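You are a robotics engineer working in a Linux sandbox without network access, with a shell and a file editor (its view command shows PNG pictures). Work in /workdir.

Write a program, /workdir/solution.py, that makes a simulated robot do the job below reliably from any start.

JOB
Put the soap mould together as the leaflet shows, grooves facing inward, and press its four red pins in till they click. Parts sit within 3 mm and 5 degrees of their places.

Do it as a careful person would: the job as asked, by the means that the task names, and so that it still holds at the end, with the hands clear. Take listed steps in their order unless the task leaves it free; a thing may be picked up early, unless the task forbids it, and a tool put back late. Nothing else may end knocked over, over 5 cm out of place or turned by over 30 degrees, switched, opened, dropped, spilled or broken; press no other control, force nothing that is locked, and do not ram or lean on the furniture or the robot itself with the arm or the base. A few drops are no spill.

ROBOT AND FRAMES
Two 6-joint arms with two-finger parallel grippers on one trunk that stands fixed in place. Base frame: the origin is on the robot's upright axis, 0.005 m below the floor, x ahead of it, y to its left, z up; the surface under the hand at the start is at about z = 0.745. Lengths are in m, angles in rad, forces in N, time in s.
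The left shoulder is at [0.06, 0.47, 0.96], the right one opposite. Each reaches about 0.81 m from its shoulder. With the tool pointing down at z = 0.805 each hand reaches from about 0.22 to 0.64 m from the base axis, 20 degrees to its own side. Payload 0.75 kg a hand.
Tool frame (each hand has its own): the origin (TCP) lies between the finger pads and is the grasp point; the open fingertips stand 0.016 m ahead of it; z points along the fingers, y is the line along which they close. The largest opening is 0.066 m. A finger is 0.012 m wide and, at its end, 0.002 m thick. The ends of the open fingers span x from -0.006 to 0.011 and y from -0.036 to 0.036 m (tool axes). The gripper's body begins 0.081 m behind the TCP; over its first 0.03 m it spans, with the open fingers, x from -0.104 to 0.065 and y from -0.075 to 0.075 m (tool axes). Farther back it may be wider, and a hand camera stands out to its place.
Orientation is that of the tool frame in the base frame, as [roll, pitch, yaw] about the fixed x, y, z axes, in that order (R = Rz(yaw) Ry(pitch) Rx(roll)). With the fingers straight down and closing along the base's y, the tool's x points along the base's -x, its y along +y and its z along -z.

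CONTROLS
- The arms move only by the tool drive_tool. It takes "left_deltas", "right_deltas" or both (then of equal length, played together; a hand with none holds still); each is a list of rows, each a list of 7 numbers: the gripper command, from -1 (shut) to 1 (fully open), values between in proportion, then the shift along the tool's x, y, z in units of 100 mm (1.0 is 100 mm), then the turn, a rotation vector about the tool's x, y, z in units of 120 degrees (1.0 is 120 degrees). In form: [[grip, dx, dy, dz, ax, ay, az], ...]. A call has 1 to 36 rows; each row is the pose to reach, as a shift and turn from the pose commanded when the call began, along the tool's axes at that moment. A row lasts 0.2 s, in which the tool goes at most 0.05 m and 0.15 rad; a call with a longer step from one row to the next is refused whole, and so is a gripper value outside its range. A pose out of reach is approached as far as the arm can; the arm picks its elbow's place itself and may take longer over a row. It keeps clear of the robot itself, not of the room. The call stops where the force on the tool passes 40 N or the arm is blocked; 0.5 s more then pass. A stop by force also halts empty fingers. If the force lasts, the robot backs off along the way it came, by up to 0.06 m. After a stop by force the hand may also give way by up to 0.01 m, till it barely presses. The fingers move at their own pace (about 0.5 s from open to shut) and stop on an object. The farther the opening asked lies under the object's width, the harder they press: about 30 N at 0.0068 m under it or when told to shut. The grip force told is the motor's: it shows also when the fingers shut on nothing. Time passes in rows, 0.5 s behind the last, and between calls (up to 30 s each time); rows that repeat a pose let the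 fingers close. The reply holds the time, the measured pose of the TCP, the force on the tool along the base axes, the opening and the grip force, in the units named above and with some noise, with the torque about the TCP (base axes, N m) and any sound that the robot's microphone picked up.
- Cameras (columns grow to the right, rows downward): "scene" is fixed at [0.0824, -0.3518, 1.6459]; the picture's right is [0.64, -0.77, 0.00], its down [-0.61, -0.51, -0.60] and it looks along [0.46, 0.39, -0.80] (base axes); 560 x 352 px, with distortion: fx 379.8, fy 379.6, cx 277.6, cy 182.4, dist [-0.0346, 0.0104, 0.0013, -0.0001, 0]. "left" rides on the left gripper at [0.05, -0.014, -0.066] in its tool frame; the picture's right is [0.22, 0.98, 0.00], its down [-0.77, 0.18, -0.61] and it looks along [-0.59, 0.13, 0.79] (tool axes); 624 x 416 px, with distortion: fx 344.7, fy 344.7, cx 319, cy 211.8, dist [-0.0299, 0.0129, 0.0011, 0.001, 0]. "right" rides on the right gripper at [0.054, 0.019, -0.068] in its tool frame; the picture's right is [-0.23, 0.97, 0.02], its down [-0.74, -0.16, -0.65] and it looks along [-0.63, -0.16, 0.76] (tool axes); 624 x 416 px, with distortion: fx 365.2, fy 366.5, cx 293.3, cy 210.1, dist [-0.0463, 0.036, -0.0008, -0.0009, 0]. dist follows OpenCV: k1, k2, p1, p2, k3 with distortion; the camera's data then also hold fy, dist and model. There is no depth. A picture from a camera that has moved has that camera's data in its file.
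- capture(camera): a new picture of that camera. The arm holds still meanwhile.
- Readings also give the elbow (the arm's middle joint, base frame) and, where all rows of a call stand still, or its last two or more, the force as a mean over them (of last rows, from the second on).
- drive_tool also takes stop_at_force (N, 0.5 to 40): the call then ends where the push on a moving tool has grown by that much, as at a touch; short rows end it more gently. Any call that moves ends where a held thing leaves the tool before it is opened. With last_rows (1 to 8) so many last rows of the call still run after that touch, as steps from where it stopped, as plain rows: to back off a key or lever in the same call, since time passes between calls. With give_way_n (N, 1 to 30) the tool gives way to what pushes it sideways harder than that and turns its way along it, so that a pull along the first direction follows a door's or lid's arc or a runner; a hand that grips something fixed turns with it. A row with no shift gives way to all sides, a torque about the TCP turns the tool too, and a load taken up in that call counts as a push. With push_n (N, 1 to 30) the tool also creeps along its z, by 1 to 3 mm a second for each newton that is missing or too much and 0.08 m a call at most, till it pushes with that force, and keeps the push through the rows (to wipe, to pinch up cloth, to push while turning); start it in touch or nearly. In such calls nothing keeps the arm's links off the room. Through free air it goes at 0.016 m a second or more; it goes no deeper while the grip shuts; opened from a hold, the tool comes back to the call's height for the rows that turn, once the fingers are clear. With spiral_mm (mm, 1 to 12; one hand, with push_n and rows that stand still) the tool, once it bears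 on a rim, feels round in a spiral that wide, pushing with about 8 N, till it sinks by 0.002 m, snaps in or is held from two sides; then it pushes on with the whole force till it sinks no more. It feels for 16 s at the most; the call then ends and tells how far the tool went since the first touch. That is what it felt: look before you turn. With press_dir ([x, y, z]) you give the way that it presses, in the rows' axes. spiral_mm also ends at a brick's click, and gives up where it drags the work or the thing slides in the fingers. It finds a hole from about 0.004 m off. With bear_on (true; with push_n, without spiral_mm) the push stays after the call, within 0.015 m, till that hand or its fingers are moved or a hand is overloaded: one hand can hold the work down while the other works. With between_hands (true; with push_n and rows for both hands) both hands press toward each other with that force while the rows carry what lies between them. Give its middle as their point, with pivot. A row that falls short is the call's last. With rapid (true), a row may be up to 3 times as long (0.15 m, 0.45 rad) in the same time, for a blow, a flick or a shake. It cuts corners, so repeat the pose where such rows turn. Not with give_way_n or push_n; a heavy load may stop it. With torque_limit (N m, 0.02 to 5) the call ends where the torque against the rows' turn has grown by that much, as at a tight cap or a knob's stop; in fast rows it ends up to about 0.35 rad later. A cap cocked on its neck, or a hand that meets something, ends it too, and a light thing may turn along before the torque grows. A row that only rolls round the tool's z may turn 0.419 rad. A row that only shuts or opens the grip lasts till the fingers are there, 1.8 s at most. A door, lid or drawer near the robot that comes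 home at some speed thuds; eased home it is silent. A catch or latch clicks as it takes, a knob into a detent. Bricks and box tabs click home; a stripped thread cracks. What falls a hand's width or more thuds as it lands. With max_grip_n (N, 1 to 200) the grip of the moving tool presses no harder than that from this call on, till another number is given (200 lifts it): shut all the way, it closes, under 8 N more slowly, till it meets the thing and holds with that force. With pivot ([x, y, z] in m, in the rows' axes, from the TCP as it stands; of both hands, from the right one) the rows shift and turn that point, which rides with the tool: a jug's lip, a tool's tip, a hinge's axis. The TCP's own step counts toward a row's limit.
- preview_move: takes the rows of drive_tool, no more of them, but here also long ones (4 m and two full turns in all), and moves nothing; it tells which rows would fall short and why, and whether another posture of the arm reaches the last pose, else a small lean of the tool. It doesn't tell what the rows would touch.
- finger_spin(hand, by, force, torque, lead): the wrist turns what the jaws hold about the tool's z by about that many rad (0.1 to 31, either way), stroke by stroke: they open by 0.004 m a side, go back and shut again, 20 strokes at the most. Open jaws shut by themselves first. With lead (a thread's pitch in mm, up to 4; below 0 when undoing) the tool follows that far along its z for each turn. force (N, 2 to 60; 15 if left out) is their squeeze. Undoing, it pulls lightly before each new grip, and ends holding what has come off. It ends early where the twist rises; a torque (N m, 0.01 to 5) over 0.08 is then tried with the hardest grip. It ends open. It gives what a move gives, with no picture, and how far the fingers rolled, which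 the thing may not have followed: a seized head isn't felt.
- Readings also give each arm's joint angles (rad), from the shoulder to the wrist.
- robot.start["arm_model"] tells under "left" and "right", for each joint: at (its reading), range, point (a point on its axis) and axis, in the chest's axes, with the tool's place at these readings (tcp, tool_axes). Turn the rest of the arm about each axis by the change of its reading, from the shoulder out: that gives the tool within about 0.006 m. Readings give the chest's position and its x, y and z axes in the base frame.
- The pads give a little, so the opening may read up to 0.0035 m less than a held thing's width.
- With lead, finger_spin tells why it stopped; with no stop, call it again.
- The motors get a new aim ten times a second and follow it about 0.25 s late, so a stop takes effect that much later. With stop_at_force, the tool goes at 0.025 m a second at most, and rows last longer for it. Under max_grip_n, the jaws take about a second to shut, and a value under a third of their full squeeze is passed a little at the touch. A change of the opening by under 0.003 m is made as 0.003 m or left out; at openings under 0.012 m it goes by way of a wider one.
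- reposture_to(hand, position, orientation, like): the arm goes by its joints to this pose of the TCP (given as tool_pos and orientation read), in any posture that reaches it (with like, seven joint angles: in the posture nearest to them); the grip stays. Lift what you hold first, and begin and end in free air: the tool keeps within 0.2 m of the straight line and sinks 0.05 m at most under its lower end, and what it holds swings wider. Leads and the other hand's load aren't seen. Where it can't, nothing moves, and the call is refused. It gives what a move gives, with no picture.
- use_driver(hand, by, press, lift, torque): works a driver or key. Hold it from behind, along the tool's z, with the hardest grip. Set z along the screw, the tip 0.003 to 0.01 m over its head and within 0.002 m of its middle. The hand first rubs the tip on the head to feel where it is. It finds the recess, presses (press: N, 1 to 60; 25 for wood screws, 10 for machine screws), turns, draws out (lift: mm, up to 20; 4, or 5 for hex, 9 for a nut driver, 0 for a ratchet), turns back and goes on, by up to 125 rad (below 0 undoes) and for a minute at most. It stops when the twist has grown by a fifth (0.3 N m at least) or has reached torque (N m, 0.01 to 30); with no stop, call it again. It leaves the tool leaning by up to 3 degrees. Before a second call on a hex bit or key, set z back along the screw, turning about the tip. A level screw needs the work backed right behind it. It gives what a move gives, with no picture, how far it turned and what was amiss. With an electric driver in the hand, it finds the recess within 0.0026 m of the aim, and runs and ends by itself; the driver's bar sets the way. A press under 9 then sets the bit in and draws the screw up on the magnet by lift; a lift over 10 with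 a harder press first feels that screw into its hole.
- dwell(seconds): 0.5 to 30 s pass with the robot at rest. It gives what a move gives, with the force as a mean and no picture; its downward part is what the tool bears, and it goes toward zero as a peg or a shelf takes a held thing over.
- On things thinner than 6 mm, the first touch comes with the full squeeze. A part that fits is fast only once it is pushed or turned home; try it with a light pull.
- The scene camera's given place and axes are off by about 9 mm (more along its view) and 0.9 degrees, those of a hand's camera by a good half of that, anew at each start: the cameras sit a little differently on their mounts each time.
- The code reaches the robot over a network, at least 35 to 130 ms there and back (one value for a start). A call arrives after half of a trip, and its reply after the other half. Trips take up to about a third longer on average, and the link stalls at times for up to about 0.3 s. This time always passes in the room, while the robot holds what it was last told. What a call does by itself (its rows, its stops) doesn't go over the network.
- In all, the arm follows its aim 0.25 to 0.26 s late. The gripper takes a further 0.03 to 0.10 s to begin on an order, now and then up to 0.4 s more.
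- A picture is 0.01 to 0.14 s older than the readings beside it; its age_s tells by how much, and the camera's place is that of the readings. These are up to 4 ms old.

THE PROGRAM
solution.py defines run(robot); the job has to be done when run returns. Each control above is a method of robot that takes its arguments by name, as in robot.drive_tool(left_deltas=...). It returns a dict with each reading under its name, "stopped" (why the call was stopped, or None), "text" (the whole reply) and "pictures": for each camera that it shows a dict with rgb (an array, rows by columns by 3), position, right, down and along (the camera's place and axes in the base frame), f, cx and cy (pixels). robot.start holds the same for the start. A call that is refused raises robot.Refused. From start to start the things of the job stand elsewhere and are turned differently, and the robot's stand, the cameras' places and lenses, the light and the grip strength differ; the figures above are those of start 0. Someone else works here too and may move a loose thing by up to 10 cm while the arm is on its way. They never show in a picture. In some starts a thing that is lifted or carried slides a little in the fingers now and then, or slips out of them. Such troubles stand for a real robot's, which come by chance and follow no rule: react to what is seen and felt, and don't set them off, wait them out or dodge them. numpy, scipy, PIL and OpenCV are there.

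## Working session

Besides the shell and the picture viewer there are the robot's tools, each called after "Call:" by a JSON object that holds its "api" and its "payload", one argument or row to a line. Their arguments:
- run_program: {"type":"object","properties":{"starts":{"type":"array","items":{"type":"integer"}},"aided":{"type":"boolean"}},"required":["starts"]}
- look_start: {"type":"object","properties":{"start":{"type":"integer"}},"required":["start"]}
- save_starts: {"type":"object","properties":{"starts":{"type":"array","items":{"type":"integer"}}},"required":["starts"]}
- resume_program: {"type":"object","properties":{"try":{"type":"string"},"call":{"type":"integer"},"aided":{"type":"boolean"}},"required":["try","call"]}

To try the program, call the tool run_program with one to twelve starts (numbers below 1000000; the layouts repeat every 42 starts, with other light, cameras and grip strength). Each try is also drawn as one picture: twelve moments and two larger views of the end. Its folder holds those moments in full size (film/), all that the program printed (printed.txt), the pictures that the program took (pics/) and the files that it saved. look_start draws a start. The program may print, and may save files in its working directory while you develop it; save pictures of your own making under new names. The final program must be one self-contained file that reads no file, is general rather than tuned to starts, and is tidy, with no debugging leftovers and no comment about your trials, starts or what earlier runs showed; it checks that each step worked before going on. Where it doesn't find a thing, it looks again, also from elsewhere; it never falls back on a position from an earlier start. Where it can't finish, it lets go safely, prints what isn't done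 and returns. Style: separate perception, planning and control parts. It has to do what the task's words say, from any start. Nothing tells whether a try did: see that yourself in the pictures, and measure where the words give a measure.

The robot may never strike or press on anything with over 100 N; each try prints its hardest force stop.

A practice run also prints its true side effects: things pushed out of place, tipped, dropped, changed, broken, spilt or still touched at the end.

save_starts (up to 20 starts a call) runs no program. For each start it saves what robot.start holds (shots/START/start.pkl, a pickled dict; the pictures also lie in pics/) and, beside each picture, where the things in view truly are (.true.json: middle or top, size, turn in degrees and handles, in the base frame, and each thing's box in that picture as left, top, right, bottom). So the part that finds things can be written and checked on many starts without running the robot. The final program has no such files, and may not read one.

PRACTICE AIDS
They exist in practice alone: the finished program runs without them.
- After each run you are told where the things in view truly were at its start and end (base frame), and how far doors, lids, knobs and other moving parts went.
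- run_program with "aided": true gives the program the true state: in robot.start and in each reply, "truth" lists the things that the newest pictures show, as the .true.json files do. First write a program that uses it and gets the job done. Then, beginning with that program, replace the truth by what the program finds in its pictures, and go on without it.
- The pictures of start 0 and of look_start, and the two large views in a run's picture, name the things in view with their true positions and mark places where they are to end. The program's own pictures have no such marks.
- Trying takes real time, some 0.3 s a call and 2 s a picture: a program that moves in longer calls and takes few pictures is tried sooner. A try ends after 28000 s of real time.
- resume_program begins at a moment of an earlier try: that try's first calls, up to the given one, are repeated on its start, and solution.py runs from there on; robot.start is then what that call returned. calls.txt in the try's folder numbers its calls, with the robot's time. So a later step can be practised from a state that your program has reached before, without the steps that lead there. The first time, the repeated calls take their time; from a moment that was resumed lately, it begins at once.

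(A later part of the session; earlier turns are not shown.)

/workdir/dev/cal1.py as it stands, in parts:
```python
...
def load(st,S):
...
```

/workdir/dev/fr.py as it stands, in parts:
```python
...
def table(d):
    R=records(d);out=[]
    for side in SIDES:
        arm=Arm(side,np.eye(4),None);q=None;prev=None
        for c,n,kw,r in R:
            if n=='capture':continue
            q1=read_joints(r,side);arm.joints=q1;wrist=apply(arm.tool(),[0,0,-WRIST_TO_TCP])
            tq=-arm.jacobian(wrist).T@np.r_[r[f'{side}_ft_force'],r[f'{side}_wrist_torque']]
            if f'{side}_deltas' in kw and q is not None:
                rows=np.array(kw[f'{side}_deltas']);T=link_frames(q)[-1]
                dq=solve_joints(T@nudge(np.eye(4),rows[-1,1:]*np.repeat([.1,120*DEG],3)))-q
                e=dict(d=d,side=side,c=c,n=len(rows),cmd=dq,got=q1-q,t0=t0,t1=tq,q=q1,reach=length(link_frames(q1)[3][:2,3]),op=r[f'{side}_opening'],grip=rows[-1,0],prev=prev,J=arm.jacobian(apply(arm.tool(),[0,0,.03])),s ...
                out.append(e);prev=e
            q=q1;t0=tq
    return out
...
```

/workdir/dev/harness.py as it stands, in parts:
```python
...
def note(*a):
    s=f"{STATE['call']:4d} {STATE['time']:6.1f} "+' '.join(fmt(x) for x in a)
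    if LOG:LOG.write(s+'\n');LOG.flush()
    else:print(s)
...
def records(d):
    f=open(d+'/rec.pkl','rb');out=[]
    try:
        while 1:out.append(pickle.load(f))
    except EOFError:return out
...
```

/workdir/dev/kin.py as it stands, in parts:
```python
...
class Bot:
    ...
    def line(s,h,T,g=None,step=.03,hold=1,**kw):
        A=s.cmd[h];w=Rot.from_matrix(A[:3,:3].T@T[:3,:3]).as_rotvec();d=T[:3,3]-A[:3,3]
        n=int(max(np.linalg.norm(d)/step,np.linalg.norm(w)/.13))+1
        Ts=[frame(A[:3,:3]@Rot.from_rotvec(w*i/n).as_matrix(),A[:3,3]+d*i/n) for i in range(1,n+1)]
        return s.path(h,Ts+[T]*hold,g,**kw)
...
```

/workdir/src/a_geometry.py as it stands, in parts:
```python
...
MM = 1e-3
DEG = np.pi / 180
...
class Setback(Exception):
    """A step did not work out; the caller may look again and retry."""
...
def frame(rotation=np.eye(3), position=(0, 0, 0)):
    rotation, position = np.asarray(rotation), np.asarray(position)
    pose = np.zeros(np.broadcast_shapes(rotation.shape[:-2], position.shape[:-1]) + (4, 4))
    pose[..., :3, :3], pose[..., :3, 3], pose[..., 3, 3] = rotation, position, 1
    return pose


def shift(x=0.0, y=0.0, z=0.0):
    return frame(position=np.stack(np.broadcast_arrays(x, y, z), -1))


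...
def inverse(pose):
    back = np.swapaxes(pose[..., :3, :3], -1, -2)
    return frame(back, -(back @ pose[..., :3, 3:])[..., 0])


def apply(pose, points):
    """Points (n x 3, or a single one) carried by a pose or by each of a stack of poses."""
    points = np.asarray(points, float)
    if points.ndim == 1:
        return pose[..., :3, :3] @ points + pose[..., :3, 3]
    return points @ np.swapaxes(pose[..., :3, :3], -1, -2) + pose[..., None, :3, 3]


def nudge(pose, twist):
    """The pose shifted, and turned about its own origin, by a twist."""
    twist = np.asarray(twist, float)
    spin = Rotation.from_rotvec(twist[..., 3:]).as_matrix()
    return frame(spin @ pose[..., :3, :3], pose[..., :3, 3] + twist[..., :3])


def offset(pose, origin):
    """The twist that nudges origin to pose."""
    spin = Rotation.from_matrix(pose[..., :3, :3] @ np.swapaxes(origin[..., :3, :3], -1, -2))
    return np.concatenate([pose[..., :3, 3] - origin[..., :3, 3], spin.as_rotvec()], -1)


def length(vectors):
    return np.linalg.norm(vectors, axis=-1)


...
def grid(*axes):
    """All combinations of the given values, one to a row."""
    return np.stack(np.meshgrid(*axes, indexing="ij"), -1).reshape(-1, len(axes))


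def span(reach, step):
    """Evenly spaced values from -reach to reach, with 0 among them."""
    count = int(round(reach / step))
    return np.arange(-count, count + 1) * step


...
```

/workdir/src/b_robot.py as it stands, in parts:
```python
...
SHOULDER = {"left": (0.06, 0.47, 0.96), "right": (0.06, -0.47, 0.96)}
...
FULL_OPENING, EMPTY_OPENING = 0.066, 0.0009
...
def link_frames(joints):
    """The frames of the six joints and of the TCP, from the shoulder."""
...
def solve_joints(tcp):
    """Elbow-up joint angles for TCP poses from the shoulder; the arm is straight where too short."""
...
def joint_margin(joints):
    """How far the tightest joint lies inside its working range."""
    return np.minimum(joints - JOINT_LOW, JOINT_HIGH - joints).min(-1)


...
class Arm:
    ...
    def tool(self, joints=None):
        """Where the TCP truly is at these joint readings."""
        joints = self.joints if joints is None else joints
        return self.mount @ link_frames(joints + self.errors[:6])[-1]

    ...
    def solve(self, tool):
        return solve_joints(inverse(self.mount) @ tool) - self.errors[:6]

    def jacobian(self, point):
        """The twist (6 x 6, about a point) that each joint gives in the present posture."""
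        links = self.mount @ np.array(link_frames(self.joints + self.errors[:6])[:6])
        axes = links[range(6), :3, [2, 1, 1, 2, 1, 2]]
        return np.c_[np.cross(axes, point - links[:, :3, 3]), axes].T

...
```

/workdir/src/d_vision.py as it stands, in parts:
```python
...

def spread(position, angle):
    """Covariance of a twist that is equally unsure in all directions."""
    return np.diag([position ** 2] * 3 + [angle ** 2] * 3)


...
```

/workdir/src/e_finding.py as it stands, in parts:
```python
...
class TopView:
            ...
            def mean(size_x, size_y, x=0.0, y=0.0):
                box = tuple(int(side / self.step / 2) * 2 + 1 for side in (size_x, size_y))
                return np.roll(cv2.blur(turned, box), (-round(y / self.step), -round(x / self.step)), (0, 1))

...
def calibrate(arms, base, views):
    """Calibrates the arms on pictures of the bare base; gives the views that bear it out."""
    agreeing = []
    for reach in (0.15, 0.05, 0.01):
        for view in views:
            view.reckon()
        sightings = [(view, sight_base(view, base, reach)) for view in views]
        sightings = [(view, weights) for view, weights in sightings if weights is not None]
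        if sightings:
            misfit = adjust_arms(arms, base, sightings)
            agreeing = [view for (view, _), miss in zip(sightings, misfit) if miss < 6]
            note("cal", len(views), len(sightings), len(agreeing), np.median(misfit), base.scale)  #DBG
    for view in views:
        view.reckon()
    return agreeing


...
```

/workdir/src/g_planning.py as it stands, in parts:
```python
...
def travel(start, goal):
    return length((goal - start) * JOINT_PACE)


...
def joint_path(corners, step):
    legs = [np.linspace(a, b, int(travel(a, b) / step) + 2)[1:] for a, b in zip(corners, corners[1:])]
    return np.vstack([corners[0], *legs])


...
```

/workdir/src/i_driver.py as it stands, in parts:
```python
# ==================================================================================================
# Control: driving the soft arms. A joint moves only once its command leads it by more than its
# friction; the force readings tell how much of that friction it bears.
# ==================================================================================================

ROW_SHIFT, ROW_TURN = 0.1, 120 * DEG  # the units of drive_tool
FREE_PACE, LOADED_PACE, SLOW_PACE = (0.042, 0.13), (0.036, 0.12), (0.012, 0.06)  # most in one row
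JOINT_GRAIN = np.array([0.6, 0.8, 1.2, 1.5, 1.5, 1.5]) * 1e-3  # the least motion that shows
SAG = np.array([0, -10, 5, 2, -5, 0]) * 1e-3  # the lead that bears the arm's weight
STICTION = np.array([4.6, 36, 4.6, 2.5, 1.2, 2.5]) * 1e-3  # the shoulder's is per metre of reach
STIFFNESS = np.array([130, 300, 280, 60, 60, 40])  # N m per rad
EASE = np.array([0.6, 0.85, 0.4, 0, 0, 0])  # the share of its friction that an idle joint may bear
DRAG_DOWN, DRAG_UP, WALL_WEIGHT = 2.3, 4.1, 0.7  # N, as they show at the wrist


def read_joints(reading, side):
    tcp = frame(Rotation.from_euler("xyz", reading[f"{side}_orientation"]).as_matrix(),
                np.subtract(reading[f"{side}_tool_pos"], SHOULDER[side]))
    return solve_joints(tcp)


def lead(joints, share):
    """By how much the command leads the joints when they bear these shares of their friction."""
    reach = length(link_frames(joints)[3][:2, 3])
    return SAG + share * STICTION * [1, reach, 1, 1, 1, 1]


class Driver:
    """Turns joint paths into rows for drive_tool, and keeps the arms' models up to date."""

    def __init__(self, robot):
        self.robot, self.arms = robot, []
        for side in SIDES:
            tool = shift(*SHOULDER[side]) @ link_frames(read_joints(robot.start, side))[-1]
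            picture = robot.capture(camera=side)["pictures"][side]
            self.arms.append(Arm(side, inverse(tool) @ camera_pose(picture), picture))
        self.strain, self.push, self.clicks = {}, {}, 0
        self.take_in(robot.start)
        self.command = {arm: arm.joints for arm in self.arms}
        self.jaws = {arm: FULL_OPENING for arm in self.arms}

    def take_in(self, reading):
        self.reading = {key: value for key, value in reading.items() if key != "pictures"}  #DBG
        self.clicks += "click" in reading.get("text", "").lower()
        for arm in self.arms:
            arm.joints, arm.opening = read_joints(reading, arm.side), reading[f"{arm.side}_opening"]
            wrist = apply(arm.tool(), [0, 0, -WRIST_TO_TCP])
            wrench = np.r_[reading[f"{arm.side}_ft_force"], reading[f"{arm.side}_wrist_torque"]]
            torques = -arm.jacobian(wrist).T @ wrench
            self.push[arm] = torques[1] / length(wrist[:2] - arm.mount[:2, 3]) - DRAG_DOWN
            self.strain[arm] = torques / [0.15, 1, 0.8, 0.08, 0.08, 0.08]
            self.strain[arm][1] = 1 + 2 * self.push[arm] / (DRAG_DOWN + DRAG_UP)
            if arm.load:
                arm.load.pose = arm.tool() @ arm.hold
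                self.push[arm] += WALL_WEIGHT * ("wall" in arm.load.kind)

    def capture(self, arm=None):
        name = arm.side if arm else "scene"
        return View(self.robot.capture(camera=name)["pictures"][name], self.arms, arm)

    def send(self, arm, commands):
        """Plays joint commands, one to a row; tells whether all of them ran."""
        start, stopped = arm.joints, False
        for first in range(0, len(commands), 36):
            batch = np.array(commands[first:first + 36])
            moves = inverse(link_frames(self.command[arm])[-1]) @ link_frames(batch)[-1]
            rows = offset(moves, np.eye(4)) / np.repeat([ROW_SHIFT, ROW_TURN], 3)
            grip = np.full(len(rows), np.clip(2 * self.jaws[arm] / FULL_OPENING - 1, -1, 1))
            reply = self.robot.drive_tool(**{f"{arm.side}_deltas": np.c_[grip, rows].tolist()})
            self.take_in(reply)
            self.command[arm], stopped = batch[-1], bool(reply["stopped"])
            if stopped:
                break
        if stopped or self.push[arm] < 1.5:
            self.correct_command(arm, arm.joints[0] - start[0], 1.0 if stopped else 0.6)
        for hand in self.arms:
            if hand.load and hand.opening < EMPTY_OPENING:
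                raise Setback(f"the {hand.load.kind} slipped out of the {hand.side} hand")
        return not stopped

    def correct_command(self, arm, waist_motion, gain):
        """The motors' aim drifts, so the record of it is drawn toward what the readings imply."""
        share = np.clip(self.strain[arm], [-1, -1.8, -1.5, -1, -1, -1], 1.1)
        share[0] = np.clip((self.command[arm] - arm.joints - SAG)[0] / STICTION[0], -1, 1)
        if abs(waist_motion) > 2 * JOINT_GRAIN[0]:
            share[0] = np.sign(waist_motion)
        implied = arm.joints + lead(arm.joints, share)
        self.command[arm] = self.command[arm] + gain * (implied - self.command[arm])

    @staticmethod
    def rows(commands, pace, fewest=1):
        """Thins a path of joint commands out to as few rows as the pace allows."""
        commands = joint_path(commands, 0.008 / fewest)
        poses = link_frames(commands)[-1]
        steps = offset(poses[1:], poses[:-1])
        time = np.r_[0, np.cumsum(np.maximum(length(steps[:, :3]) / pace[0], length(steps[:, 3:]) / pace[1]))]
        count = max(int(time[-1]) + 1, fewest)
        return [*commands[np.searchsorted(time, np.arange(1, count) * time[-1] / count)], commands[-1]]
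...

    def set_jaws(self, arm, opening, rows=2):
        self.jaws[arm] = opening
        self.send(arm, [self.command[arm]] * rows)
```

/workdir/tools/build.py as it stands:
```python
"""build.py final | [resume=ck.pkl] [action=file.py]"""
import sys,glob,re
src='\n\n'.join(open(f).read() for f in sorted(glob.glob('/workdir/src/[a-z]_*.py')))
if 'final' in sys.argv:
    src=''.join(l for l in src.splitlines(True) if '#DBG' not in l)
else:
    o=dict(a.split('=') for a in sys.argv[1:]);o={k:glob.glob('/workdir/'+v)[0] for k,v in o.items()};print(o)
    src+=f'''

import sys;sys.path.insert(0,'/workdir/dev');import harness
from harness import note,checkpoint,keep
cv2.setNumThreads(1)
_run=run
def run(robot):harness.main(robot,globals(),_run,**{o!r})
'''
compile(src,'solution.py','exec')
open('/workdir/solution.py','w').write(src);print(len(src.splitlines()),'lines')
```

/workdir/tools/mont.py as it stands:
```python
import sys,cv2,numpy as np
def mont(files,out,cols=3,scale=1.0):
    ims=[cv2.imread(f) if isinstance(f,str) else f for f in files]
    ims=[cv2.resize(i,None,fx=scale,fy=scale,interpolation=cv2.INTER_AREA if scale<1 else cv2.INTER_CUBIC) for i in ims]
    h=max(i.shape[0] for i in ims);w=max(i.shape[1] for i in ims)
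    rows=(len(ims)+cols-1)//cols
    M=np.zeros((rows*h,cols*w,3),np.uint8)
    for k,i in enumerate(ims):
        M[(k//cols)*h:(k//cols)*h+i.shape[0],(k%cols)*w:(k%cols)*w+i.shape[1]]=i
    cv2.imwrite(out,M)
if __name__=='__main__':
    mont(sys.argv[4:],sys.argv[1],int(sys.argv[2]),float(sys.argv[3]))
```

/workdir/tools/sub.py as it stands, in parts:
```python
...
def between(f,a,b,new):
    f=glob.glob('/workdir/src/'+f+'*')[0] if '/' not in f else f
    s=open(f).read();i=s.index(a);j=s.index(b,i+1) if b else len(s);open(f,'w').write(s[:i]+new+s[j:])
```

```bash
cd /workdir && cat runs/018_start2/notes.txt | cut -c1-200 | uniq -f2 | head -70
```

```text
 157    0.0 RESUME /workdir/runs/014_start2/ck_0157_over.pkl
 173  238.7 z.3 sd [0.1 0.2 0.3 1.3 1.0 0.3] 
   z [0.1 -0.0 0.0 0.4 0.0 -0.0 0.0 0.0 0.0 0.2 0.0 1.2 0.1 0.3] 
   az [0.0 -0.1 0.0 0.1 0.0 -0.0 -0.0 0.0 0.0 1.0 -0.0 0.1 0.0 0.0]
 189  252.8 z2+a4 sd [0.4 0.4 0.5 2.0 2.8 5.1] 
   z [1.4 1.2 1.1 1.3 1.5 1.4 2.5 1.5 2.8 1.5 1.6 2.4 1.8 2.1] 
   az [-0.8 11.9 0.2 0.1 12.1 2.1 0.2 0.1 8.5 0.1 12.8 1.3 0.2 0.1]
 203  265.3 z1+a12 sd [0.6 0.5 0.7 3.3 3.9 5.1] 
   z [2.9 0.3 1.2 1.0 2.3 0.5 1.7 0.3 1.8 2.0 1.5 -0.0] 
   az [14.3 8.0 16.1 3.1 15.1 16.0 16.1 3.0 18.1 12.3 10.0 8.1]
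 219  279.5 a4, z2 sd [0.4 0.7 0.7 3.4 1.7 2.1] 
   z [0.5 0.8 0.0 -0.1 0.0 1.3 0.1 1.0 -0.2 2.2 0.1 0.8 1.4 1.0] 
   az [7.0 0.0 5.1 4.0 0.0 0.1 3.2 0.1 5.9 0.2 0.0 2.0 1.2 4.1]
 233  296.6 a4 x3rows sd [0.2 0.3 0.3 1.0 1.6 5.5] 
   z [0.7 0.0 1.0 0.2 0.0 0.0 -0.0 0.0 0.0 0.0 0.0 0.2] 
   az [12.0 0.0 0.2 13.0 0.0 0.0 6.1 0.0 12.9 0.0 0.0 11.9]
 247  311.4 a4 with z-2 and back sd [0.4 0.4 0.2 2.4 2.2 4.3] 
   z [0.0 -0.1 0.0 0.5 0.4 -0.1 -0.0 -0.0 0.0 0.0 0.6 0.1] 
   az [0.0 9.0 0.0 9.0 0.1 8.0 0.0 9.0 0.0 0.0 9.0 8.0]
 261  323.7 a4 pivot sd [0.5 0.3 0.6 1.8 3.3 3.9] 
   z [0.0 1.5 0.2 1.4 0.0 -0.1 0.0 0.0 0.0 0.1 -0.1 0.0] 
   az [-0.0 5.3 -0.0 11.1 2.0 5.9 0.0 8.9 0.0 4.2 8.9 0.0]
 275  335.8 a4 rapid sd [0.4 0.3 0.4 1.5 2.6 5.9] 
   z [0.0 1.0 0.0 1.0 0.5 0.0 0.1 0.0 0.0 0.0 0.5 0.0] 
   az [0.0 13.9 0.0 0.1 12.0 0.0 0.1 11.9 0.0 0.0 11.1 0.0]
 289  348.2 a4 saf sd [0.6 0.3 0.1 2.7 3.5 3.4] 
   z [1.1 -0.0 0.2 -0.0 -0.0 0.0 0.0 0.4 0.0 -0.1 0.2 -0.0] 
   az [7.1 1.0 7.8 7.3 -0.0 6.9 0.0 5.1 0.0 8.8 4.3 8.0]
 303  360.4 a4 give sd [0.4 0.3 0.8 1.4 2.0 4.8] 
   z [1.2 1.6 0.2 -0.0 0.5 1.2 0.0 2.4 0.0 -0.0 0.0 0.5] 
   az [0.1 9.1 0.0 2.1 6.9 3.2 0.0 16.1 0.0 2.1 -0.0 5.0]
 317  372.8 a4 torque sd [0.1 0.4 0.4 1.7 1.2 3.8] 
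   z [1.1 0.0 0.2 1.2 0.1 0.0 -0.0 0.0 0.0 0.0 -0.2 -0.1] 
   az [11.0 0.0 8.0 0.1 7.0 0.0 9.0 0.0 9.0 0.0 5.2 6.9]
 317  372.8 END cpu 0.570 real 121.163
```

```bash
cd /workdir && export OPENBLAS_NUM_THREADS=1; cat > dev/q.py <<'E'
from load import *
np.set_printoptions(precision=7)
R=records('runs/014_start2')
p=[r for c,n,k,r in R if n=='capture'][30]['pictures']['left'];print(p['position'],p['right'])
np.set_printoptions(precision=2)
for side,sg in (('left',[-1,1,1,-1,1,-1]),('right',[1,1,1,1,1,1])):
    E=[];Q=[]
    for c,n,kw,r in R:
        if n!='capture' and f'{side}_deltas' in kw:
            q=np.delete(r[f'{side}_joint angles'],2)*sg;j=read_joints(r,side)
            E.append(np.r_[q-j,offset(link_frames(q)[-1],link_frames(j)[-1])]);Q.append((q,j))
    E=np.array(E)*1e3;print(side,E.mean(0),'\n',E.std(0))
    q,j=np.array(Q).swapaxes(0,1);s=2*np.pi/4096
    z=np.exp(2j*np.pi*q/s).mean(0);print('grid',abs(z),np.angle(z)/2/np.pi)
    ph=np.angle(z)/2/np.pi*s;qs=np.round((q-ph)/s)*s+ph
    E=offset(link_frames(qs)[-1],link_frames(j)[-1])*1e3;print('snapped',E.mean(0),E.std(0),np.median(abs(E-np.median(E,0)),0))
E
python dev/q.py
```

```text
[0.4617 0.3506 1.0908] [-0.9292  0.3694  0.0092]
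left [-0.12 -0.02  0.3   0.18 -0.24  0.8  -0.04 -0.   -0.06  0.09 -0.26 -0.89] 
 [0.73 0.9  1.15 1.16 1.34 1.32 0.27 0.29 0.34 1.08 1.29 1.05]
grid [0.01 0.13 0.17 0.1  0.07 0.1 ] [-0.3   0.26  0.44 -0.26  0.33 -0.49]
snapped [-0.04 -0.01 -0.06  0.07 -0.29 -0.85] [0.33 0.33 0.43 1.19 1.41 1.26] [0.23 0.22 0.28 0.88 0.88 0.9 ]
right [-0.1   0.05  0.14 -1.25 -0.56  0.32  0.15  0.01  0.03 -0.08 -0.8   0.6 ] 
 [0.72 0.74 1.14 1.4  1.24 1.57 0.31 0.33 0.35 1.06 0.88 1.08]
grid [0.19 0.03 0.14 0.02 0.06 0.05] [ 0.41 -0.35  0.19 -0.13 -0.04 -0.44]
snapped [ 0.17 -0.02  0.03 -0.11 -0.83  0.56] [0.34 0.36 0.46 1.23 0.97 1.21] [0.24 0.25 0.32 0.8  0.66 0.86]
```

```bash
cd /workdir && export OPENBLAS_NUM_THREADS=1; cp -r src tmp/src_ctx3
python - <<'E'
from tools.sub import sub,between
between('i_','# Control: driving','class Driver','''# Control: driving the soft arms. A joint moves only once its command leads it by more than its
# play. Pure shifts are carried out precisely; turns are not, and very small ones are left out.
# ==================================================================================================

ROW_SHIFT, ROW_TURN = 0.1, 120 * DEG  # the units of drive_tool
LEAST_TURN = 0.011
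FREE_PACE, LOADED_PACE, SLOW_PACE = (0.042, 0.13), (0.036, 0.12), (0.012, 0.06)  # most in one row
JOINT_GRAIN = np.array([0.6, 0.8, 1.0, 1.2, 1.2, 1.2]) * 1e-3  # the least motion that shows
SAG = np.array([0, -10, 5, 2, -5, 0]) * 1e-3  # the lead that bears the arm's weight
PLAY = np.array([4.2, 27.5, 5.2, 2.2, 1.6, 3.0]) * 1e-3  # the shoulder's is per metre of reach
STIFFNESS = np.array([130, 300, 280, 60, 60, 40])  # N m per rad
EASE = np.array([0.6, 0.85, 0.5, 0, 0, 0])  # the share of its play by which an idle joint may be led
DRAG_DOWN, WALL_WEIGHT = 2.3, 0.9  # N, as they show at the wrist


def read_joints(reading, side):
    """Joint angles that agree with the tool's reading and, where that is coarse, with their own."""
    tcp = frame(Rotation.from_euler("xyz", reading[f"{side}_orientation"]).as_matrix(),
                np.subtract(reading[f"{side}_tool_pos"], SHOULDER[side]))
    joints = solve_joints(tcp)
    misfit = np.copysign(np.delete(reading[f"{side}_joint angles"], 2), joints) - joints
    slopes = (solve_joints(nudge(tcp, 1e-6 * np.eye(6)[3:])) - joints) / 1e-6
    return joints + np.linalg.solve(slopes @ slopes.T + np.eye(3), slopes @ misfit) @ slopes


def play(joints):
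    return PLAY * [1, length(link_frames(joints)[3][:2, 3]), 1, 1, 1, 1]


''')
sub('i_','self.strain, self.push, self.clicks = {}, {}, 0','self.push, self.clicks = {}, 0')
sub('i_','self.command = {arm: arm.joints for','self.command = {arm: arm.joints - SAG for')
between('i_','            torques = -arm.jac','    def capture','''            torque = -arm.jacobian(wrist)[:, 1] @ wrench
            self.push[arm] = torque / length(wrist[:2] - arm.mount[:2, 3]) - DRAG_DOWN
            if arm.load:
                arm.load.pose = arm.tool() @ arm.hold
                self.push[arm] += WALL_WEIGHT * ("wall" in arm.load.kind)

''')
between('i_','    def send(','    @staticmethod','''    def send(self, arm, commands):
        """Plays joint commands, one to a row; tells whether all of them ran."""
        start, stopped = arm.joints, False
        for first in range(0, len(commands), 36):
            origin = link_frames(self.command[arm] + SAG)[-1]
            poses = link_frames(np.array(commands[first:first + 36]) + SAG)[-1]
            rows = offset(inverse(origin) @ poses, np.eye(4))
            for row, previous in zip(rows, [np.zeros(6), *rows]):
                if length(row[3:] - previous[3:]) < LEAST_TURN:
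                    row[3:] = previous[3:]
            grip = np.full(len(rows), np.clip(2 * self.jaws[arm] / FULL_OPENING - 1, -1, 1))
            deltas = np.c_[grip, rows[:, :3] / ROW_SHIFT, rows[:, 3:] / ROW_TURN]
            reply = self.robot.drive_tool(**{f"{arm.side}_deltas": deltas.tolist()})
            self.take_in(reply)
            self.command[arm] = solve_joints(origin @ nudge(np.eye(4), rows[-1])) - SAG
            if stopped := bool(reply["stopped"]):
                break
        if stopped or self.push[arm] < 1.5:
            self.reckon_command(arm, start, [*commands[:-1], self.command[arm]])
        for hand in self.arms:
            if hand.load and hand.opening < EMPTY_OPENING:
                raise Setback(f"the {hand.load.kind} slipped out of the {hand.side} hand")
        return not stopped

    def reckon_command(self, arm, start, commands):
        """Renews the record of the command from where the joints are and which way they came."""
        expected, width, motion = start, play(arm.joints), arm.joints - start
        for command in commands:
            expected = np.clip(expected, command - width, command + width)
        unforeseen = (expected == start) & (np.abs(motion) > 1.5 * JOINT_GRAIN)
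        lead = np.where(unforeseen, np.sign(motion) * width, commands[-1] - expected)
        self.command[arm] = arm.joints + lead

''')
between('i_','    @staticmethod','    def set_jaws','''    def rows(self, arm, commands, pace):
        """Thins a path of joint commands out to as few rows as the pace allows."""
        commands = joint_path([self.command[arm], *commands], 0.008)
        poses = link_frames(commands)[-1]
        steps = offset(poses[1:], poses[:-1])
        time = np.r_[0, np.cumsum((length(steps.reshape(-1, 2, 3)) / pace).max(1))]
        count = int(time[-1]) + 1
        return [*commands[np.searchsorted(time, np.arange(1, count) * time[-1] / count)], commands[-1]]

    def transit(self, arm, way):
        rows = self.rows(arm, way[1:], LOADED_PACE if arm.load else FREE_PACE)
        if not self.send(arm, rows + rows[-1:]) or travel(arm.joints, way[-1]) > 0.25:
            raise Setback(f"the {arm.side} arm was stopped on its way")

    def glide(self, arm, goal, pace=SLOW_PACE):
        """Takes up the joints' play, then moves the tool along a straight line."""
        twist = offset(goal, arm.tool())
        count = int(max(length(twist[:3]) / pace[0], length(twist[3:]) / pace[1])) + 1
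        path = arm.solve(nudge(arm.tool(), np.linspace(0, twist, count + 1)))
        if joint_margin(path).min() < min(joint_margin(arm.joints) - 0.02, -0.08):
            raise Setback(f"the {arm.side} arm cannot reach that far")
        commands, reached = [self.command[arm]], arm.joints
        for joints in path[1:]:
            moving = np.abs(joints - reached) > JOINT_GRAIN
            lead = np.sign(joints - reached) * play(joints)
            for aim in (reached, joints) if len(commands) == 1 else (joints,):
                commands.append(np.where(moving, aim + lead, commands[-1]))
            reached = np.where(moving, joints, reached)
        return self.send(arm, joint_path(commands, 0.14)[1:])

    def best_shift(self, arm, slopes, wanted, guess):
        """The pure shift of the command that does most of what is wanted, and what it leaves undone."""
        joints_per_shift = np.linalg.inv(arm.jacobian(arm.tool()[:3, 3]))[:, :3]
        widths = np.outer((0.8, 1.15), play(arm.joints))[:, None]
        slack = np.clip(self.command[arm] - arm.joints, -play(arm.joints), play(arm.joints))
        present = self.command[arm] - arm.joints + slack * (widths / play(arm.joints) - 1)
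        for reach, step in ((0.008, 0.0008), (0.0012, 0.0002)):
            shifts = guess + grid(*[span(reach, step)] * 3)
            leads = present + shifts @ joints_per_shift.T
            left = wanted - (leads - np.clip(leads, -widths, widths)) @ slopes.T
            best = np.argmin((left ** 2).sum(2).mean(0) + length(shifts) / 0.04)
            guess = shifts[best]
        return guess, left[:, best].mean(0)

    def best_command(self, arm, slopes, wanted):
        """The command that does what is wanted with the fewest joints, reversed as little as may be."""
        present, width, options = self.command[arm] - arm.joints, play(arm.joints), []
        for used in grid(*[(0, 1)] * 6):
            columns = slopes * used
            change = np.linalg.solve(columns.T @ columns + np.eye(6) / 0.1 ** 2, columns.T @ wanted)
            scatter = 0.3 * JOINT_GRAIN ** 2 + (0.08 * (np.sign(change) * width - present)) ** 2
            cost = np.sum((columns @ change - wanted) ** 2) + (columns ** 2 @ scatter).sum()
            options.append((cost, change))
        change = min(options, key=lambda option: option[0])[1]
        at_ease = np.clip(present, -EASE * width, EASE * width)
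        return arm.joints + np.where(change != 0, change + np.sign(change) * width, at_ease)

    def trim(self, arm, points, misses, weights, may_turn=True):
        """Makes up small misses of points that ride with the tool, if it can by a pure shift."""
        slopes = np.vstack([weight @ arm.jacobian(point)[:3] for point, weight in zip(points, weights)])
        wanted = (weights @ misses[..., None]).ravel()
        step, left = self.best_shift(arm, slopes, wanted, misses.mean(0))
        if not may_turn or np.abs(left).max() < 0.9:
            note("   shift", step / MM, left)  #DBG
            return self.shift_by(arm, step)
        command = self.best_command(arm, slopes, wanted)
        poses = link_frames(np.array([self.command[arm], command]))[-1]
        rows = self.rows(arm, [command], FREE_PACE)
        if length(offset(*poses)[3:]) < 1.5 * LEAST_TURN:  # so go by a detour within the shoulder's play
            detour = 1.5 * np.copysign(play(arm.joints), arm.joints - command) * np.eye(6)[1]
            rows = [command + detour, command]
        note("   turn", (command - self.command[arm]) * 1e3, len(rows))  #DBG
        return self.send(arm, rows)

    def shift_by(self, arm, step):
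        steps = np.linspace(0, step, int(length(step) / 0.005) + 2)[1:]
        pose = link_frames(self.command[arm] + SAG)[-1]
        return self.send(arm, solve_joints(shift(*steps.T) @ pose) - SAG)

    def settle(self, arm, goal, marks, tolerances, riding=np.eye(4), tries=5):
        """Trims a frame that rides with the tool to a goal, till its marks are within tolerances."""
        weights = goal[:3, :3].T / np.array(tolerances)[..., None]
        for attempt in range(tries + 1):
            points, patience = apply(arm.tool() @ riding, marks), 1 + 0.5 * attempt / max(tries, 1)
            misses = apply(goal, marks) - points
            note("  settle", misses[:2] @ goal[:3, :3] / MM, self.push[arm])  #DBG
            if np.abs(weights @ misses[..., None]).max() < patience:
                return True
            if attempt < tries:
                self.trim(arm, points, misses, weights / patience)
        return False

    def press(self, arm, point, force):
        """Leans a point that rides with the tool straight down, with about this force."""
        bend = -force * arm.jacobian(point)[2] / STIFFNESS
        command = arm.joints + bend + np.clip(bend / 0.005, -1, 1) * play(arm.joints)
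        rows = self.rows(arm, [command], (0.005, 0.025))
        return self.send(arm, rows + rows[-1:])

    def drag(self, arm, goal):
        """Commands a pose, however far the tool trails it."""
        return self.send(arm, self.rows(arm, [arm.solve(goal)], (0.003, 0.02)))

''')
E
cat > dev/a.py <<'E'
def act(job):
    d,b=job.driver,job.bench;arm=b.arms[0];part=arm.load
    d.command[arm]=d.command[arm]-SAG
    top=shift(z=0.04)@part.pose;rng=np.random.default_rng(0);marks=part.marks
    tol=np.array([[0.5,0.4,1.5]]*2+[[2,1.2,9]])*MM;res=[]
    for k in range(16):
        goal=nudge(top,np.r_[rng.normal(size=2)*.002,0,0,0,rng.normal()*.01+(k//8)*1.5])
        d.glide(arm,shift(z=.012)@goal@inverse(arm.hold));e0=(apply(part.pose,marks)-apply(shift(z=.012)@goal,marks))[:2]@goal[:3,:3]/MM
        d.glide(arm,shift(z=.003)@goal@inverse(arm.hold));c=harness.STATE['call'];e1=(apply(part.pose,marks)-apply(shift(z=.003)@goal,marks))[:2]@goal[:3,:3]/MM
        ok=d.settle(arm,goal,marks,tol,arm.hold,10);n=harness.STATE['call']-c
        g=shift(z=-.004)@goal;p=apply(part.pose,marks)
        d.trim(arm,p,apply(g,marks)-p,g[:3,:3].T/tol[...,None],False)
        note('RES',e0,e1,ok,n,(apply(part.pose,marks)-apply(g,marks))[:2]@goal[:3,:3]/MM)
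E
python tools/build.py resume=runs/014_start2/ck_0157_over.pkl action=dev/a.py
```

```text
{'resume': '/workdir/runs/014_start2/ck_0157_over.pkl', 'action': '/workdir/dev/a.py'}
2390 lines
```

Call:
{"api": "resume_program", "payload": {
  "try": "014_start2",
  "call": 157,
  "aided": true
}}

```text
start 2: the program ran to its end; ended at 342 s after 116 calls; force stops 0; side effects: sm end1 is still touched; picture: runs/019_start2/film.png
truly, at the start (base frame, m): long mould wall middle [0.409, 0.272, 0.768], turned 8.0 degrees; short mould wall middle [0.324, 0.483, 0.768], turned -148.0 degrees; long mould wall middle [0.416, 0.333, 0.768], turned -1.0 degrees; short mould wall middle [0.246, 0.247, 0.768], turned -80.0 degrees; long divider middle [0.591, -0.102, 0.775], turned 1.0 degrees; long divider middle [0.591, -0.131, 0.775], turned -179.0 degrees; short divider middle [0.592, -0.161, 0.775], turned -179.0 degrees; short divider middle [0.593, -0.19, 0.775], turned -179.0 degrees; short divider middle [0.593, -0.22, 0.775], turned -180.0 degrees; short divider middle [0.594, -0.249, 0.775], turned -179.0 degrees; locking pin middle [0.376, -0.151, 0.754], turned -87.0 degrees; locking pin middle [0.245, 0.094, 0.754], turned -140.0 degrees; locking pin middle [0.412, -0.169, 0.754], turned 76.0 degrees; locking pin middle [0.383, 0.238, 0.754], turned 74.0 degrees; pin block middle [0.299, 0.044, 0.764], turned -76.0 degrees; mould base middle [0.459, 0.083, 0.758], turned -76.0 degrees
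truly, at the end (base frame, m): long mould wall middle [0.375, 0.063, 0.786], turned -76.0 degrees; short mould wall middle [0.324, 0.483, 0.768], turned -148.0 degrees; long mould wall middle [0.542, 0.104, 0.786], turned 104.0 degrees; short mould wall middle [0.429, 0.199, 0.869], turned -79.0 degrees; long divider middle [0.591, -0.102, 0.775], turned 1.0 degrees; long divider middle [0.591, -0.131, 0.775], turned -179.0 degrees; short divider middle [0.592, -0.161, 0.775], turned -179.0 degrees; short divider middle [0.593, -0.19, 0.775], turned -179.0 degrees; short divider middle [0.593, -0.22, 0.775], turned -180.0 degrees; short divider middle [0.594, -0.249, 0.775], turned -179.0 degrees; locking pin middle [0.376, -0.151, 0.754], turned -87.0 degrees; locking pin middle [0.245, 0.094, 0.754], turned -140.0 degrees; locking pin middle [0.412, -0.169, 0.754], turned 76.0 degrees; locking pin middle [0.383, 0.238, 0.754], turned 74.0 degrees; pin block middle [0.299, 0.044, 0.764], turned -76.0 degrees; mould base middle [0.459, 0.083, 0.758], turned -76.0 degrees
```

```bash
cd /workdir && grep -E "RES|CRASH|REFU" -A0 runs/019_start2/notes.txt | grep -v '^--' | cut -c12-200; sed -n 2,40p runs/019_start2/notes.txt | cut -c12-140
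```

```text
 RESUME /workdir/runs/014_start2/ck_0157_over.pkl
 RES [-0.0 -1.1 -3.2 -0.0 -2.6 -1.8] [-0.5 1.0 1.3 -0.5 0.9 0.5] True 6 [-0.2 0.1 1.8 -0.2 0.2 0.7]
 RES [0.9 -2.8 -2.4 0.9 -2.0 -1.9] [0.1 1.4 2.2 0.1 1.6 1.9] True 2 [-0.5 0.4 0.9 -0.5 0.8 1.1]
 RES [-0.9 -2.1 0.4 -0.9 -1.7 -0.1] [-0.1 3.3 1.4 -0.1 1.9 0.5] True 2 [-1.2 0.9 1.5 -1.2 1.3 1.6]
 RES [-0.1 0.6 0.1 -0.1 -0.8 -0.1] [-0.2 -0.5 -0.1 -0.2 -0.2 0.9] True 1 [-0.5 -0.4 0.1 -0.5 -0.1 0.9]
 RES [1.2 -0.7 -0.8 1.2 -0.2 -1.0] [-0.2 0.7 1.0 -0.2 -0.1 0.0] True 2 [0.0 -0.1 0.2 0.0 -0.6 0.8]
 RES [1.1 -0.1 -1.2 1.1 -0.4 0.1] [-1.2 0.4 1.1 -1.2 0.5 1.3] True 2 [0.1 0.4 0.1 0.1 0.3 0.8]
 RES [0.3 -1.4 -2.0 0.3 -1.5 -0.9] [-0.4 1.0 1.6 -0.4 1.0 1.9] True 3 [0.0 0.7 -0.9 -0.0 0.5 1.8]
 RES [-0.5 -0.1 -0.1 -0.5 -1.1 -0.1] [-0.5 1.1 0.5 -0.5 0.4 0.7] True 7 [-0.8 0.2 1.4 -0.8 0.0 -0.2]
 RES [0.1 -1.4 -1.8 0.1 -1.3 -1.7] [1.0 0.3 0.3 1.0 1.2 2.4] True 8 [0.3 0.6 1.6 0.3 0.9 1.4]
 RES [-0.2 -0.2 -0.8 -0.2 -1.5 -0.5] [0.2 -0.5 0.9 0.2 0.1 1.1] True 9 [0.6 0.8 2.5 0.6 0.3 3.0]
 RES [-0.6 -0.0 1.5 -0.6 -0.1 1.2] [0.6 0.6 1.5 0.6 0.2 2.0] True 1 [0.2 0.1 0.0 0.2 -0.2 -0.5]
 RES [-0.3 -0.7 0.0 -0.3 -1.5 -1.5] [1.5 1.3 1.1 1.5 0.1 0.9] True 5 [0.0 0.0 1.2 0.0 -0.1 0.6]
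 RES [-0.1 -0.9 0.3 -0.1 -1.8 -0.7] [1.6 1.6 1.5 1.6 1.0 2.2] True 4 [0.9 0.8 0.7 0.9 0.4 2.1]
 RES [-0.3 0.3 -1.3 -0.3 -0.9 -0.7] [0.5 1.3 1.9 0.5 0.4 2.5] True 6 [1.5 1.4 2.6 1.5 0.9 1.5]
 RES [-0.8 -1.3 -2.5 -0.8 1.1 -4.6] [-0.3 -0.6 0.7 -0.3 -0.1 0.5] True 2 [-0.9 -0.4 -1.2 -0.9 -0.7 0.1]
 RES [-0.2 -0.9 -2.5 -0.2 -1.5 -1.4] [0.9 0.6 0.6 0.9 -0.1 1.0] True 8 [0.5 0.1 0.8 0.5 -0.0 1.1]
   settle [0.5 -1.0 -4.3 0.5 -0.9 -3.5] 0.046
    shift [-0.7 1.0 -3.9] [-0.3 -0.3 -0.2 -0.3 -0.1 0.2 -0.2 0.1 0.0]
   settle [-0.5 -0.4 -0.8 -0.5 -0.2 -0.2] -0.283
    turn [0.9 0.6 -2.6 6.7 1.6 -3.0] 2
   settle [0.5 0.0 -0.9 0.6 0.3 0.7] -0.429
    shift [-0.4 -1.3 0.9] [0.1 0.1 -0.4 0.1 -0.2 0.5 -0.1 0.0 0.0]
   settle [-0.2 -0.6 -0.8 -0.2 -0.4 0.8] -0.231
    shift [2.2 2.7 0.4] [-0.5 -0.8 -0.4 -0.5 0.4 0.4 -0.2 -0.1 0.0]
   settle [-0.2 -0.6 -0.8 -0.2 -0.4 0.8] 0.137
    shift [0.4 0.7 0.4] [0.0 -0.4 -0.4 0.0 0.5 0.4 -0.1 0.0 0.0]
   settle [-0.1 -0.5 -0.7 -0.1 -0.3 0.9] -1.021
    shift [0.5 0.0 0.1] [-0.0 -0.2 -0.3 -0.0 0.2 0.5 -0.1 0.0 0.0]
   settle [0.1 0.1 -0.7 0.1 -0.1 0.8] -0.336
    shift [0.4 -1.0 -3.2] [0.3 -0.2 -0.8 0.3 -0.4 -0.1 -0.0 -0.1 -0.1]
 RES [-0.0 -1.1 -3.2 -0.0 -2.6 -1.8] [-0.5 1.0 1.3 -0.5 0.9 0.5] True 6 [-0.2 0.1 1.8 -0.2 0.2 0.7]
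   settle [-0.2 -1.4 -5.2 -0.2 -1.6 -4.9] -0.110
    shift [-0.2 1.4 -5.1] [0.0 -0.0 -0.1 0.0 -0.5 0.1 -0.0 0.2 0.0]
   settle [0.6 -0.6 -0.3 0.6 -0.7 -0.0] -0.219
    shift [0.5 -0.6 1.8] [0.2 0.2 0.0 0.2 -0.0 -0.1 0.1 0.2 -0.0]
   settle [0.2 -0.1 0.4 0.2 -0.3 0.3] -0.354
    shift [-0.4 -1.4 -3.6] [0.1 0.3 0.2 0.1 -0.2 -0.2 0.1 0.2 0.0]
 RES [0.9 -2.8 -2.4 0.9 -2.0 -1.9] [0.1 1.4 2.2 0.1 1.6 1.9] True 2 [-0.5 0.4 0.9 -0.5 0.8 1.1]
   settle [0.1 -3.2 -4.4 0.1 -1.9 -3.5] -0.283
    turn [1.7 8.4 -2.6 11.4 8.1 -14.8] 1
   settle [-0.4 0.9 0.9 -0.4 0.4 0.5] -1.016
    shift [4.9 -0.6 3.5] [0.1 0.8 0.6 0.1 -0.2 -0.5 0.2 -0.6 0.0]
   settle [0.1 0.0 1.1 0.1 -0.4 -0.3] 0.076
    shift [-2.3 1.6 -5.6] [-0.0 0.5 0.3 -0.0 -0.4 -0.2 0.1 -0.6 0.0]
 RES [-0.9 -2.1 0.4 -0.9 -1.7 -0.1] [-0.1 3.3 1.4 -0.1 1.9 0.5] True 2 [-1.2 0.9 1.5 -1.2 1.3 1.6]
   settle [0.2 0.5 -2.9 0.2 0.3 -3.9] 0.126
    shift [0.2 -0.2 -3.4] [0.8 0.8 0.3 0.8 0.0 -0.3 0.3 0.0 -0.0]
   settle [0.2 0.3 0.5 0.2 -0.0 -0.3] 0.647
    shift [0.0 -0.2 -3.9] [0.4 0.5 0.3 0.5 -0.3 -0.3 0.2 -0.0 -0.0]
 RES [-0.1 0.6 0.1 -0.1 -0.8 -0.1] [-0.2 -0.5 -0.1 -0.2 -0.2 0.9] True 1 [-0.5 -0.4 0.1 -0.5 -0.1 0.9]
   settle [0.2 -0.7 -4.0 0.2 0.1 -3.0] -0.036
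    shift [-0.4 -3.5 -1.9] [-0.2 -0.7 0.1 -0.2 0.8 0.2 -0.1 -0.1 0.0]
   settle [0.1 -0.0 0.7 0.1 0.6 0.7] 0.371
    shift [-0.8 -0.7 -0.1] [0.0 -0.4 0.4 0.0 0.4 0.5 -0.0 -0.1 0.1]
   settle [0.4 -0.3 0.8 0.4 0.3 1.0] 0.477
```

```bash
cd /workdir && export OPENBLAS_NUM_THREADS=1; cat > dev/fr3.py <<'E'
from fr import *
np.set_printoptions(precision=1)
T=[e for e in table(sys.argv[1]) if e['side']=='left']
lead=0
for e in T[int(sys.argv[2]):int(sys.argv[3])]:
    lead=lead+e['cmd']-e['got']
    rot=length((e['J']@e['cmd'])[3:])
    print(e['c'],'R' if rot>.004 else ' ',' | '.join(f'{c*1e3:5.1f}{g*1e3:6.1f}{l*1e3:6.1f}' for c,g,l in zip(e['cmd'][[0,1,2,4]],e['got'][[0,1,2,4]],lead[[0,1,2,4]])),e['t1'][1:3])
E
python dev/fr3.py runs/019_start2 0 60
```

```text
158 R   0.2   2.4  -2.2 | -92.9 -63.7 -29.2 | -81.3 -74.4  -6.8 | 145.2 150.8  -5.6 [-2.4 -1.2]
159 R -10.1  -2.4  -9.9 |  28.7   1.8  -2.4 |  28.2  17.4   4.0 | -36.7 -37.1  -5.2 [0.7 0.6]
160     0.7  -0.6  -8.5 |   1.4   0.9  -1.9 |  11.7  10.7   4.9 | -13.1 -11.4  -6.8 [0.5 0.5]
161 R   0.9  -0.5  -7.1 |   0.7   0.8  -2.1 |  -2.6   0.3   2.0 |   1.6  -1.8  -3.4 [0.4 0.1]
162    -2.7  -2.2  -7.6 |   0.3   0.2  -2.0 |  -3.8   0.0  -1.8 |   3.5  -0.2   0.2 [0.5 0.4]
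163     7.7   0.0   0.1 |  -0.1   0.0  -2.0 |  -1.4   0.0  -3.2 |   1.6   0.0   1.8 [0.7 0.3]
164     1.8   0.3   1.7 |  -0.8   0.2  -3.1 |  -0.1  -0.0  -3.3 |   1.0  -0.2   2.9 [0.2 0.1]
165     0.7   1.0   1.4 |   1.1  -0.4  -1.6 |  -2.3   0.3  -5.9 |   1.2   0.5   3.6 [ 0.5 -0.4]
166    -1.2  -0.0   0.2 |   7.1   6.5  -1.1 |  -0.2  -0.9  -5.2 |  -6.8  -2.5  -0.7 [ 0.7 -0.4]
167 R   0.0   0.1   0.1 | -42.4 -13.9 -29.5 | -25.3 -22.8  -7.7 |  45.6  49.0  -4.1 [-2.6 -1.3]
168 R   2.1   0.4   1.8 |  33.8   4.9  -0.5 |  21.1   9.3   4.0 | -32.2 -30.6  -5.7 [0.6 0.6]
169     2.2   2.8   1.2 |   3.2   4.9  -2.3 |  13.0   9.4   7.5 | -16.0 -14.9  -6.8 [0.5 0.3]
170    -0.5  -0.0   0.7 |   0.1   0.2  -2.5 |  -6.7   1.5  -0.7 |   6.7   0.4  -0.6 [ 0.5 -0.5]
171    -2.9   0.1  -2.3 |   6.4   5.9  -2.0 |   2.4  -0.4   2.1 |  -8.9  -4.6  -5.0 [0.7 0. ]
172 R   9.4   8.1  -1.0 | -42.8 -20.3 -24.6 | -34.8 -20.7 -12.0 |  49.2  45.7  -1.5 [-2.5 -1.6]
173 R -12.2  -6.5  -6.7 |  38.7  15.1  -1.0 |  20.8   4.6   4.2 | -27.2 -24.8  -3.9 [0.5 0.4]
174 R   1.7   0.6  -5.7 |   8.4   9.0  -1.7 |  -2.6   1.6   0.1 |   8.2   5.5  -1.2 [ 0.2 -0.5]
175     5.3  -0.5   0.1 |   9.1   9.2  -1.8 | -27.7 -16.3 -11.3 |  18.7  15.6   1.9 [ 0.7 -1. ]
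176    -0.3   0.5  -0.6 |  -1.8  -0.0  -3.6 |  23.1   7.4   4.4 | -21.3 -16.8  -2.6 [0.7 0.4]
177 R -15.3  -9.7  -6.2 | -61.1 -36.9 -27.9 |  10.2   8.9   5.7 |  19.6  18.9  -1.8 [-2.3  0.3]
178 R   8.1   2.9  -1.0 |  36.2  12.7  -4.3 |  13.8   9.8   9.7 | -28.0 -19.3 -10.6 [0.7 0.5]
179    -0.1  -0.1  -0.9 |   5.2   3.8  -2.9 |   3.6   6.2   7.0 |  -8.8 -11.5  -7.8 [0.9 0.7]
180    -0.3   0.4  -1.6 |   5.4   4.8  -2.3 |   5.1   4.3   7.9 | -10.5  -8.9  -9.4 [0.6 0.4]
181 R -11.4  -5.0  -8.0 | -54.4 -32.7 -24.0 | -17.4   1.3 -10.9 |  35.9  26.8  -0.3 [-1.7 -0.4]
182 R   9.8  -0.0   1.9 |  38.3  11.7   2.6 |  17.9   8.4  -1.4 | -23.9 -23.0  -1.3 [0.6 0.5]
183    -6.7   0.6  -5.4 |   8.2   9.2   1.6 |  -6.5   0.0  -7.9 |  -1.8  -1.8  -1.2 [ 0.8 -0.4]
184    -2.3   0.3  -7.9 |  -0.7   0.4   0.5 |   1.5   0.1  -6.5 |  -0.9  -2.0  -0.0 [0.9 0. ]
185    -0.4  -0.1  -8.3 |   6.7   5.9   1.3 |  -4.9  -0.5 -10.9 |  -1.8   0.2  -2.1 [ 0.6 -1. ]
186 R  12.6   4.2   0.1 | -39.0 -13.1 -24.6 | -33.3 -32.3 -11.9 |  42.3  42.6  -2.4 [-2.8 -1.7]
187 R   1.6   1.4   0.3 |  37.6  12.0   1.1 |  20.8   6.5   2.4 | -26.0 -23.0  -5.4 [0.8 0.6]
188 R  -1.7   0.3  -1.8 |  -2.0   0.4  -1.3 |  15.0  15.7   1.7 | -16.9 -20.7  -1.6 [0.3 0.4]
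189    -1.6  -0.2  -3.1 |   0.5   0.4  -1.3 |  -5.7   0.9  -5.0 |   5.2   0.7   3.0 [-0.  -0.5]
190     2.6  -0.5  -0.1 |   8.3   6.5   0.5 |  -2.2  -0.8  -6.4 |  -6.0  -2.5  -0.5 [ 0.8 -0.5]
191 R   9.3   9.8  -0.6 | -44.9 -18.5 -25.9 | -25.6 -20.3 -11.7 |  46.2  44.5   1.3 [-2.4 -1.2]
192 R -10.1  -2.9  -7.7 |  37.7  10.7   1.1 |  17.4   3.3   2.5 | -22.8 -18.9  -2.6 [0.4 0.4]
193    -0.0   0.1  -7.8 |   2.7   4.2  -0.4 |  12.7  12.9   2.2 | -15.4 -13.5  -4.5 [0.3 0.4]
194     0.3  -0.2  -7.3 |   6.5   7.8  -1.7 | -23.7 -10.2 -11.3 |  17.2  14.0  -1.2 [ 0.6 -1.3]
195     0.3  -0.4  -6.5 |   1.7   1.1  -1.1 |  -8.6  -7.6 -12.3 |   6.8   7.4  -1.8 [ 0.5 -1.3]
196     1.7  -0.3  -4.6 |   8.5  10.2  -2.8 |   0.4  -4.2  -7.7 |  -8.8  -2.5  -8.1 [ 0.4 -1.3]
197 R  -4.6  -0.5  -8.7 | -49.7 -26.0 -26.5 | -15.3 -12.0 -11.1 |  21.5  16.0  -2.5 [-2.3 -1.3]
198 R  -2.0  -1.0  -9.7 |  36.6  13.1  -3.0 |  23.6   8.0   4.5 | -27.7 -21.6  -8.6 [0.5 0.1]
199 R   1.7  -2.1  -6.0 |   7.9   7.5  -2.6 |  -2.6   0.3   1.6 |   1.6  -2.9  -4.1 [0.7 0. ]
200 R   1.7  -0.1  -4.1 |  -1.9   0.8  -5.2 |  -0.0   0.4   1.2 |   6.1   3.5  -1.5 [-0.   0.6]
201 R  -0.0   0.2  -4.4 |  -0.0  -0.0  -5.2 |   0.0   4.4  -3.2 |  -4.6  -9.7   3.6 [-0.   0.7]
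202 R   0.1   0.2  -4.4 | -26.9  -3.4 -28.6 |  -2.7   0.1  -6.0 |   6.5  11.0  -0.9 [-2.4 -1. ]
203 R   0.0  -0.1  -4.4 |   1.9   0.1 -26.9 |  -0.0  -1.6  -4.4 | -10.9  -2.9  -9.0 [-1.5 -0.8]
204    -2.9   0.2  -7.4 |  -1.2  -0.1 -28.0 |   4.0   0.2  -0.6 |  -2.8   0.1 -11.8 [-2.3 -0.7]
205    -1.4   0.0  -8.8 |   0.7  -0.3 -27.0 |   2.2   0.3   1.3 |  -2.9  -3.6 -11.1 [-2.6 -0.7]
206    -1.3  -0.4  -9.8 |   2.4  -0.3 -24.3 |  20.4  14.6   7.0 | -22.8 -23.4 -10.5 [-2.   0.4]
207 R  20.0  11.9  -1.6 |  51.9  30.7  -3.0 | -115.7-100.3  -8.4 |  70.3  64.1  -4.3 [ 0.7 -1.2]
208     3.6   2.5  -0.5 |   6.0   4.4  -1.4 |  26.0  13.2   4.4 | -31.9 -29.5  -6.7 [0.7 0.6]
209 R  -1.7   0.9  -3.1 |   9.3   7.7   0.2 |  -2.6   1.7   0.1 |   4.7   0.1  -2.1 [0.7 0.6]
210 R  -1.7  -0.3  -4.5 |  -1.9   0.7  -2.4 |  -2.6   0.0  -2.5 |  -1.6  -0.1  -3.6 [ 0.2 -0.2]
211    -1.3  -0.2  -5.5 |  -0.2   0.5  -3.1 |   2.2  -0.9   0.6 |  -2.1  -1.9  -3.9 [0.5 0.5]
212 R   0.0  -0.4  -5.1 |   0.0   0.1  -3.2 |  -2.2   0.6  -2.2 |   5.5   6.5  -4.8 [ 0.7 -0.4]
213     0.4   0.3  -5.1 |   9.9   7.2  -0.5 | -21.9 -11.0 -13.2 |  12.0   7.3  -0.2 [ 0.9 -1.1]
214     0.8  -0.3  -4.0 |  -1.0   1.1  -2.5 |  -1.5  -4.3 -10.4 |   2.6   3.7  -1.2 [ 0.6 -1.3]
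215    -0.0   0.0  -4.0 |  -3.2   0.0  -5.7 |   1.1   0.0  -9.3 |   2.1   0.0   0.8 [ 0.1 -0.7]
216    -0.1  -0.1  -4.1 |  -2.0  -0.1  -7.6 |  -0.1   0.3  -9.8 |   2.2   2.4   0.6 [ 0.2 -1.1]
217     1.1  -0.2  -2.7 |   1.0  -0.4  -6.3 |  23.1   9.9   3.4 | -24.0 -18.2  -5.3 [0.4 0.5]
```

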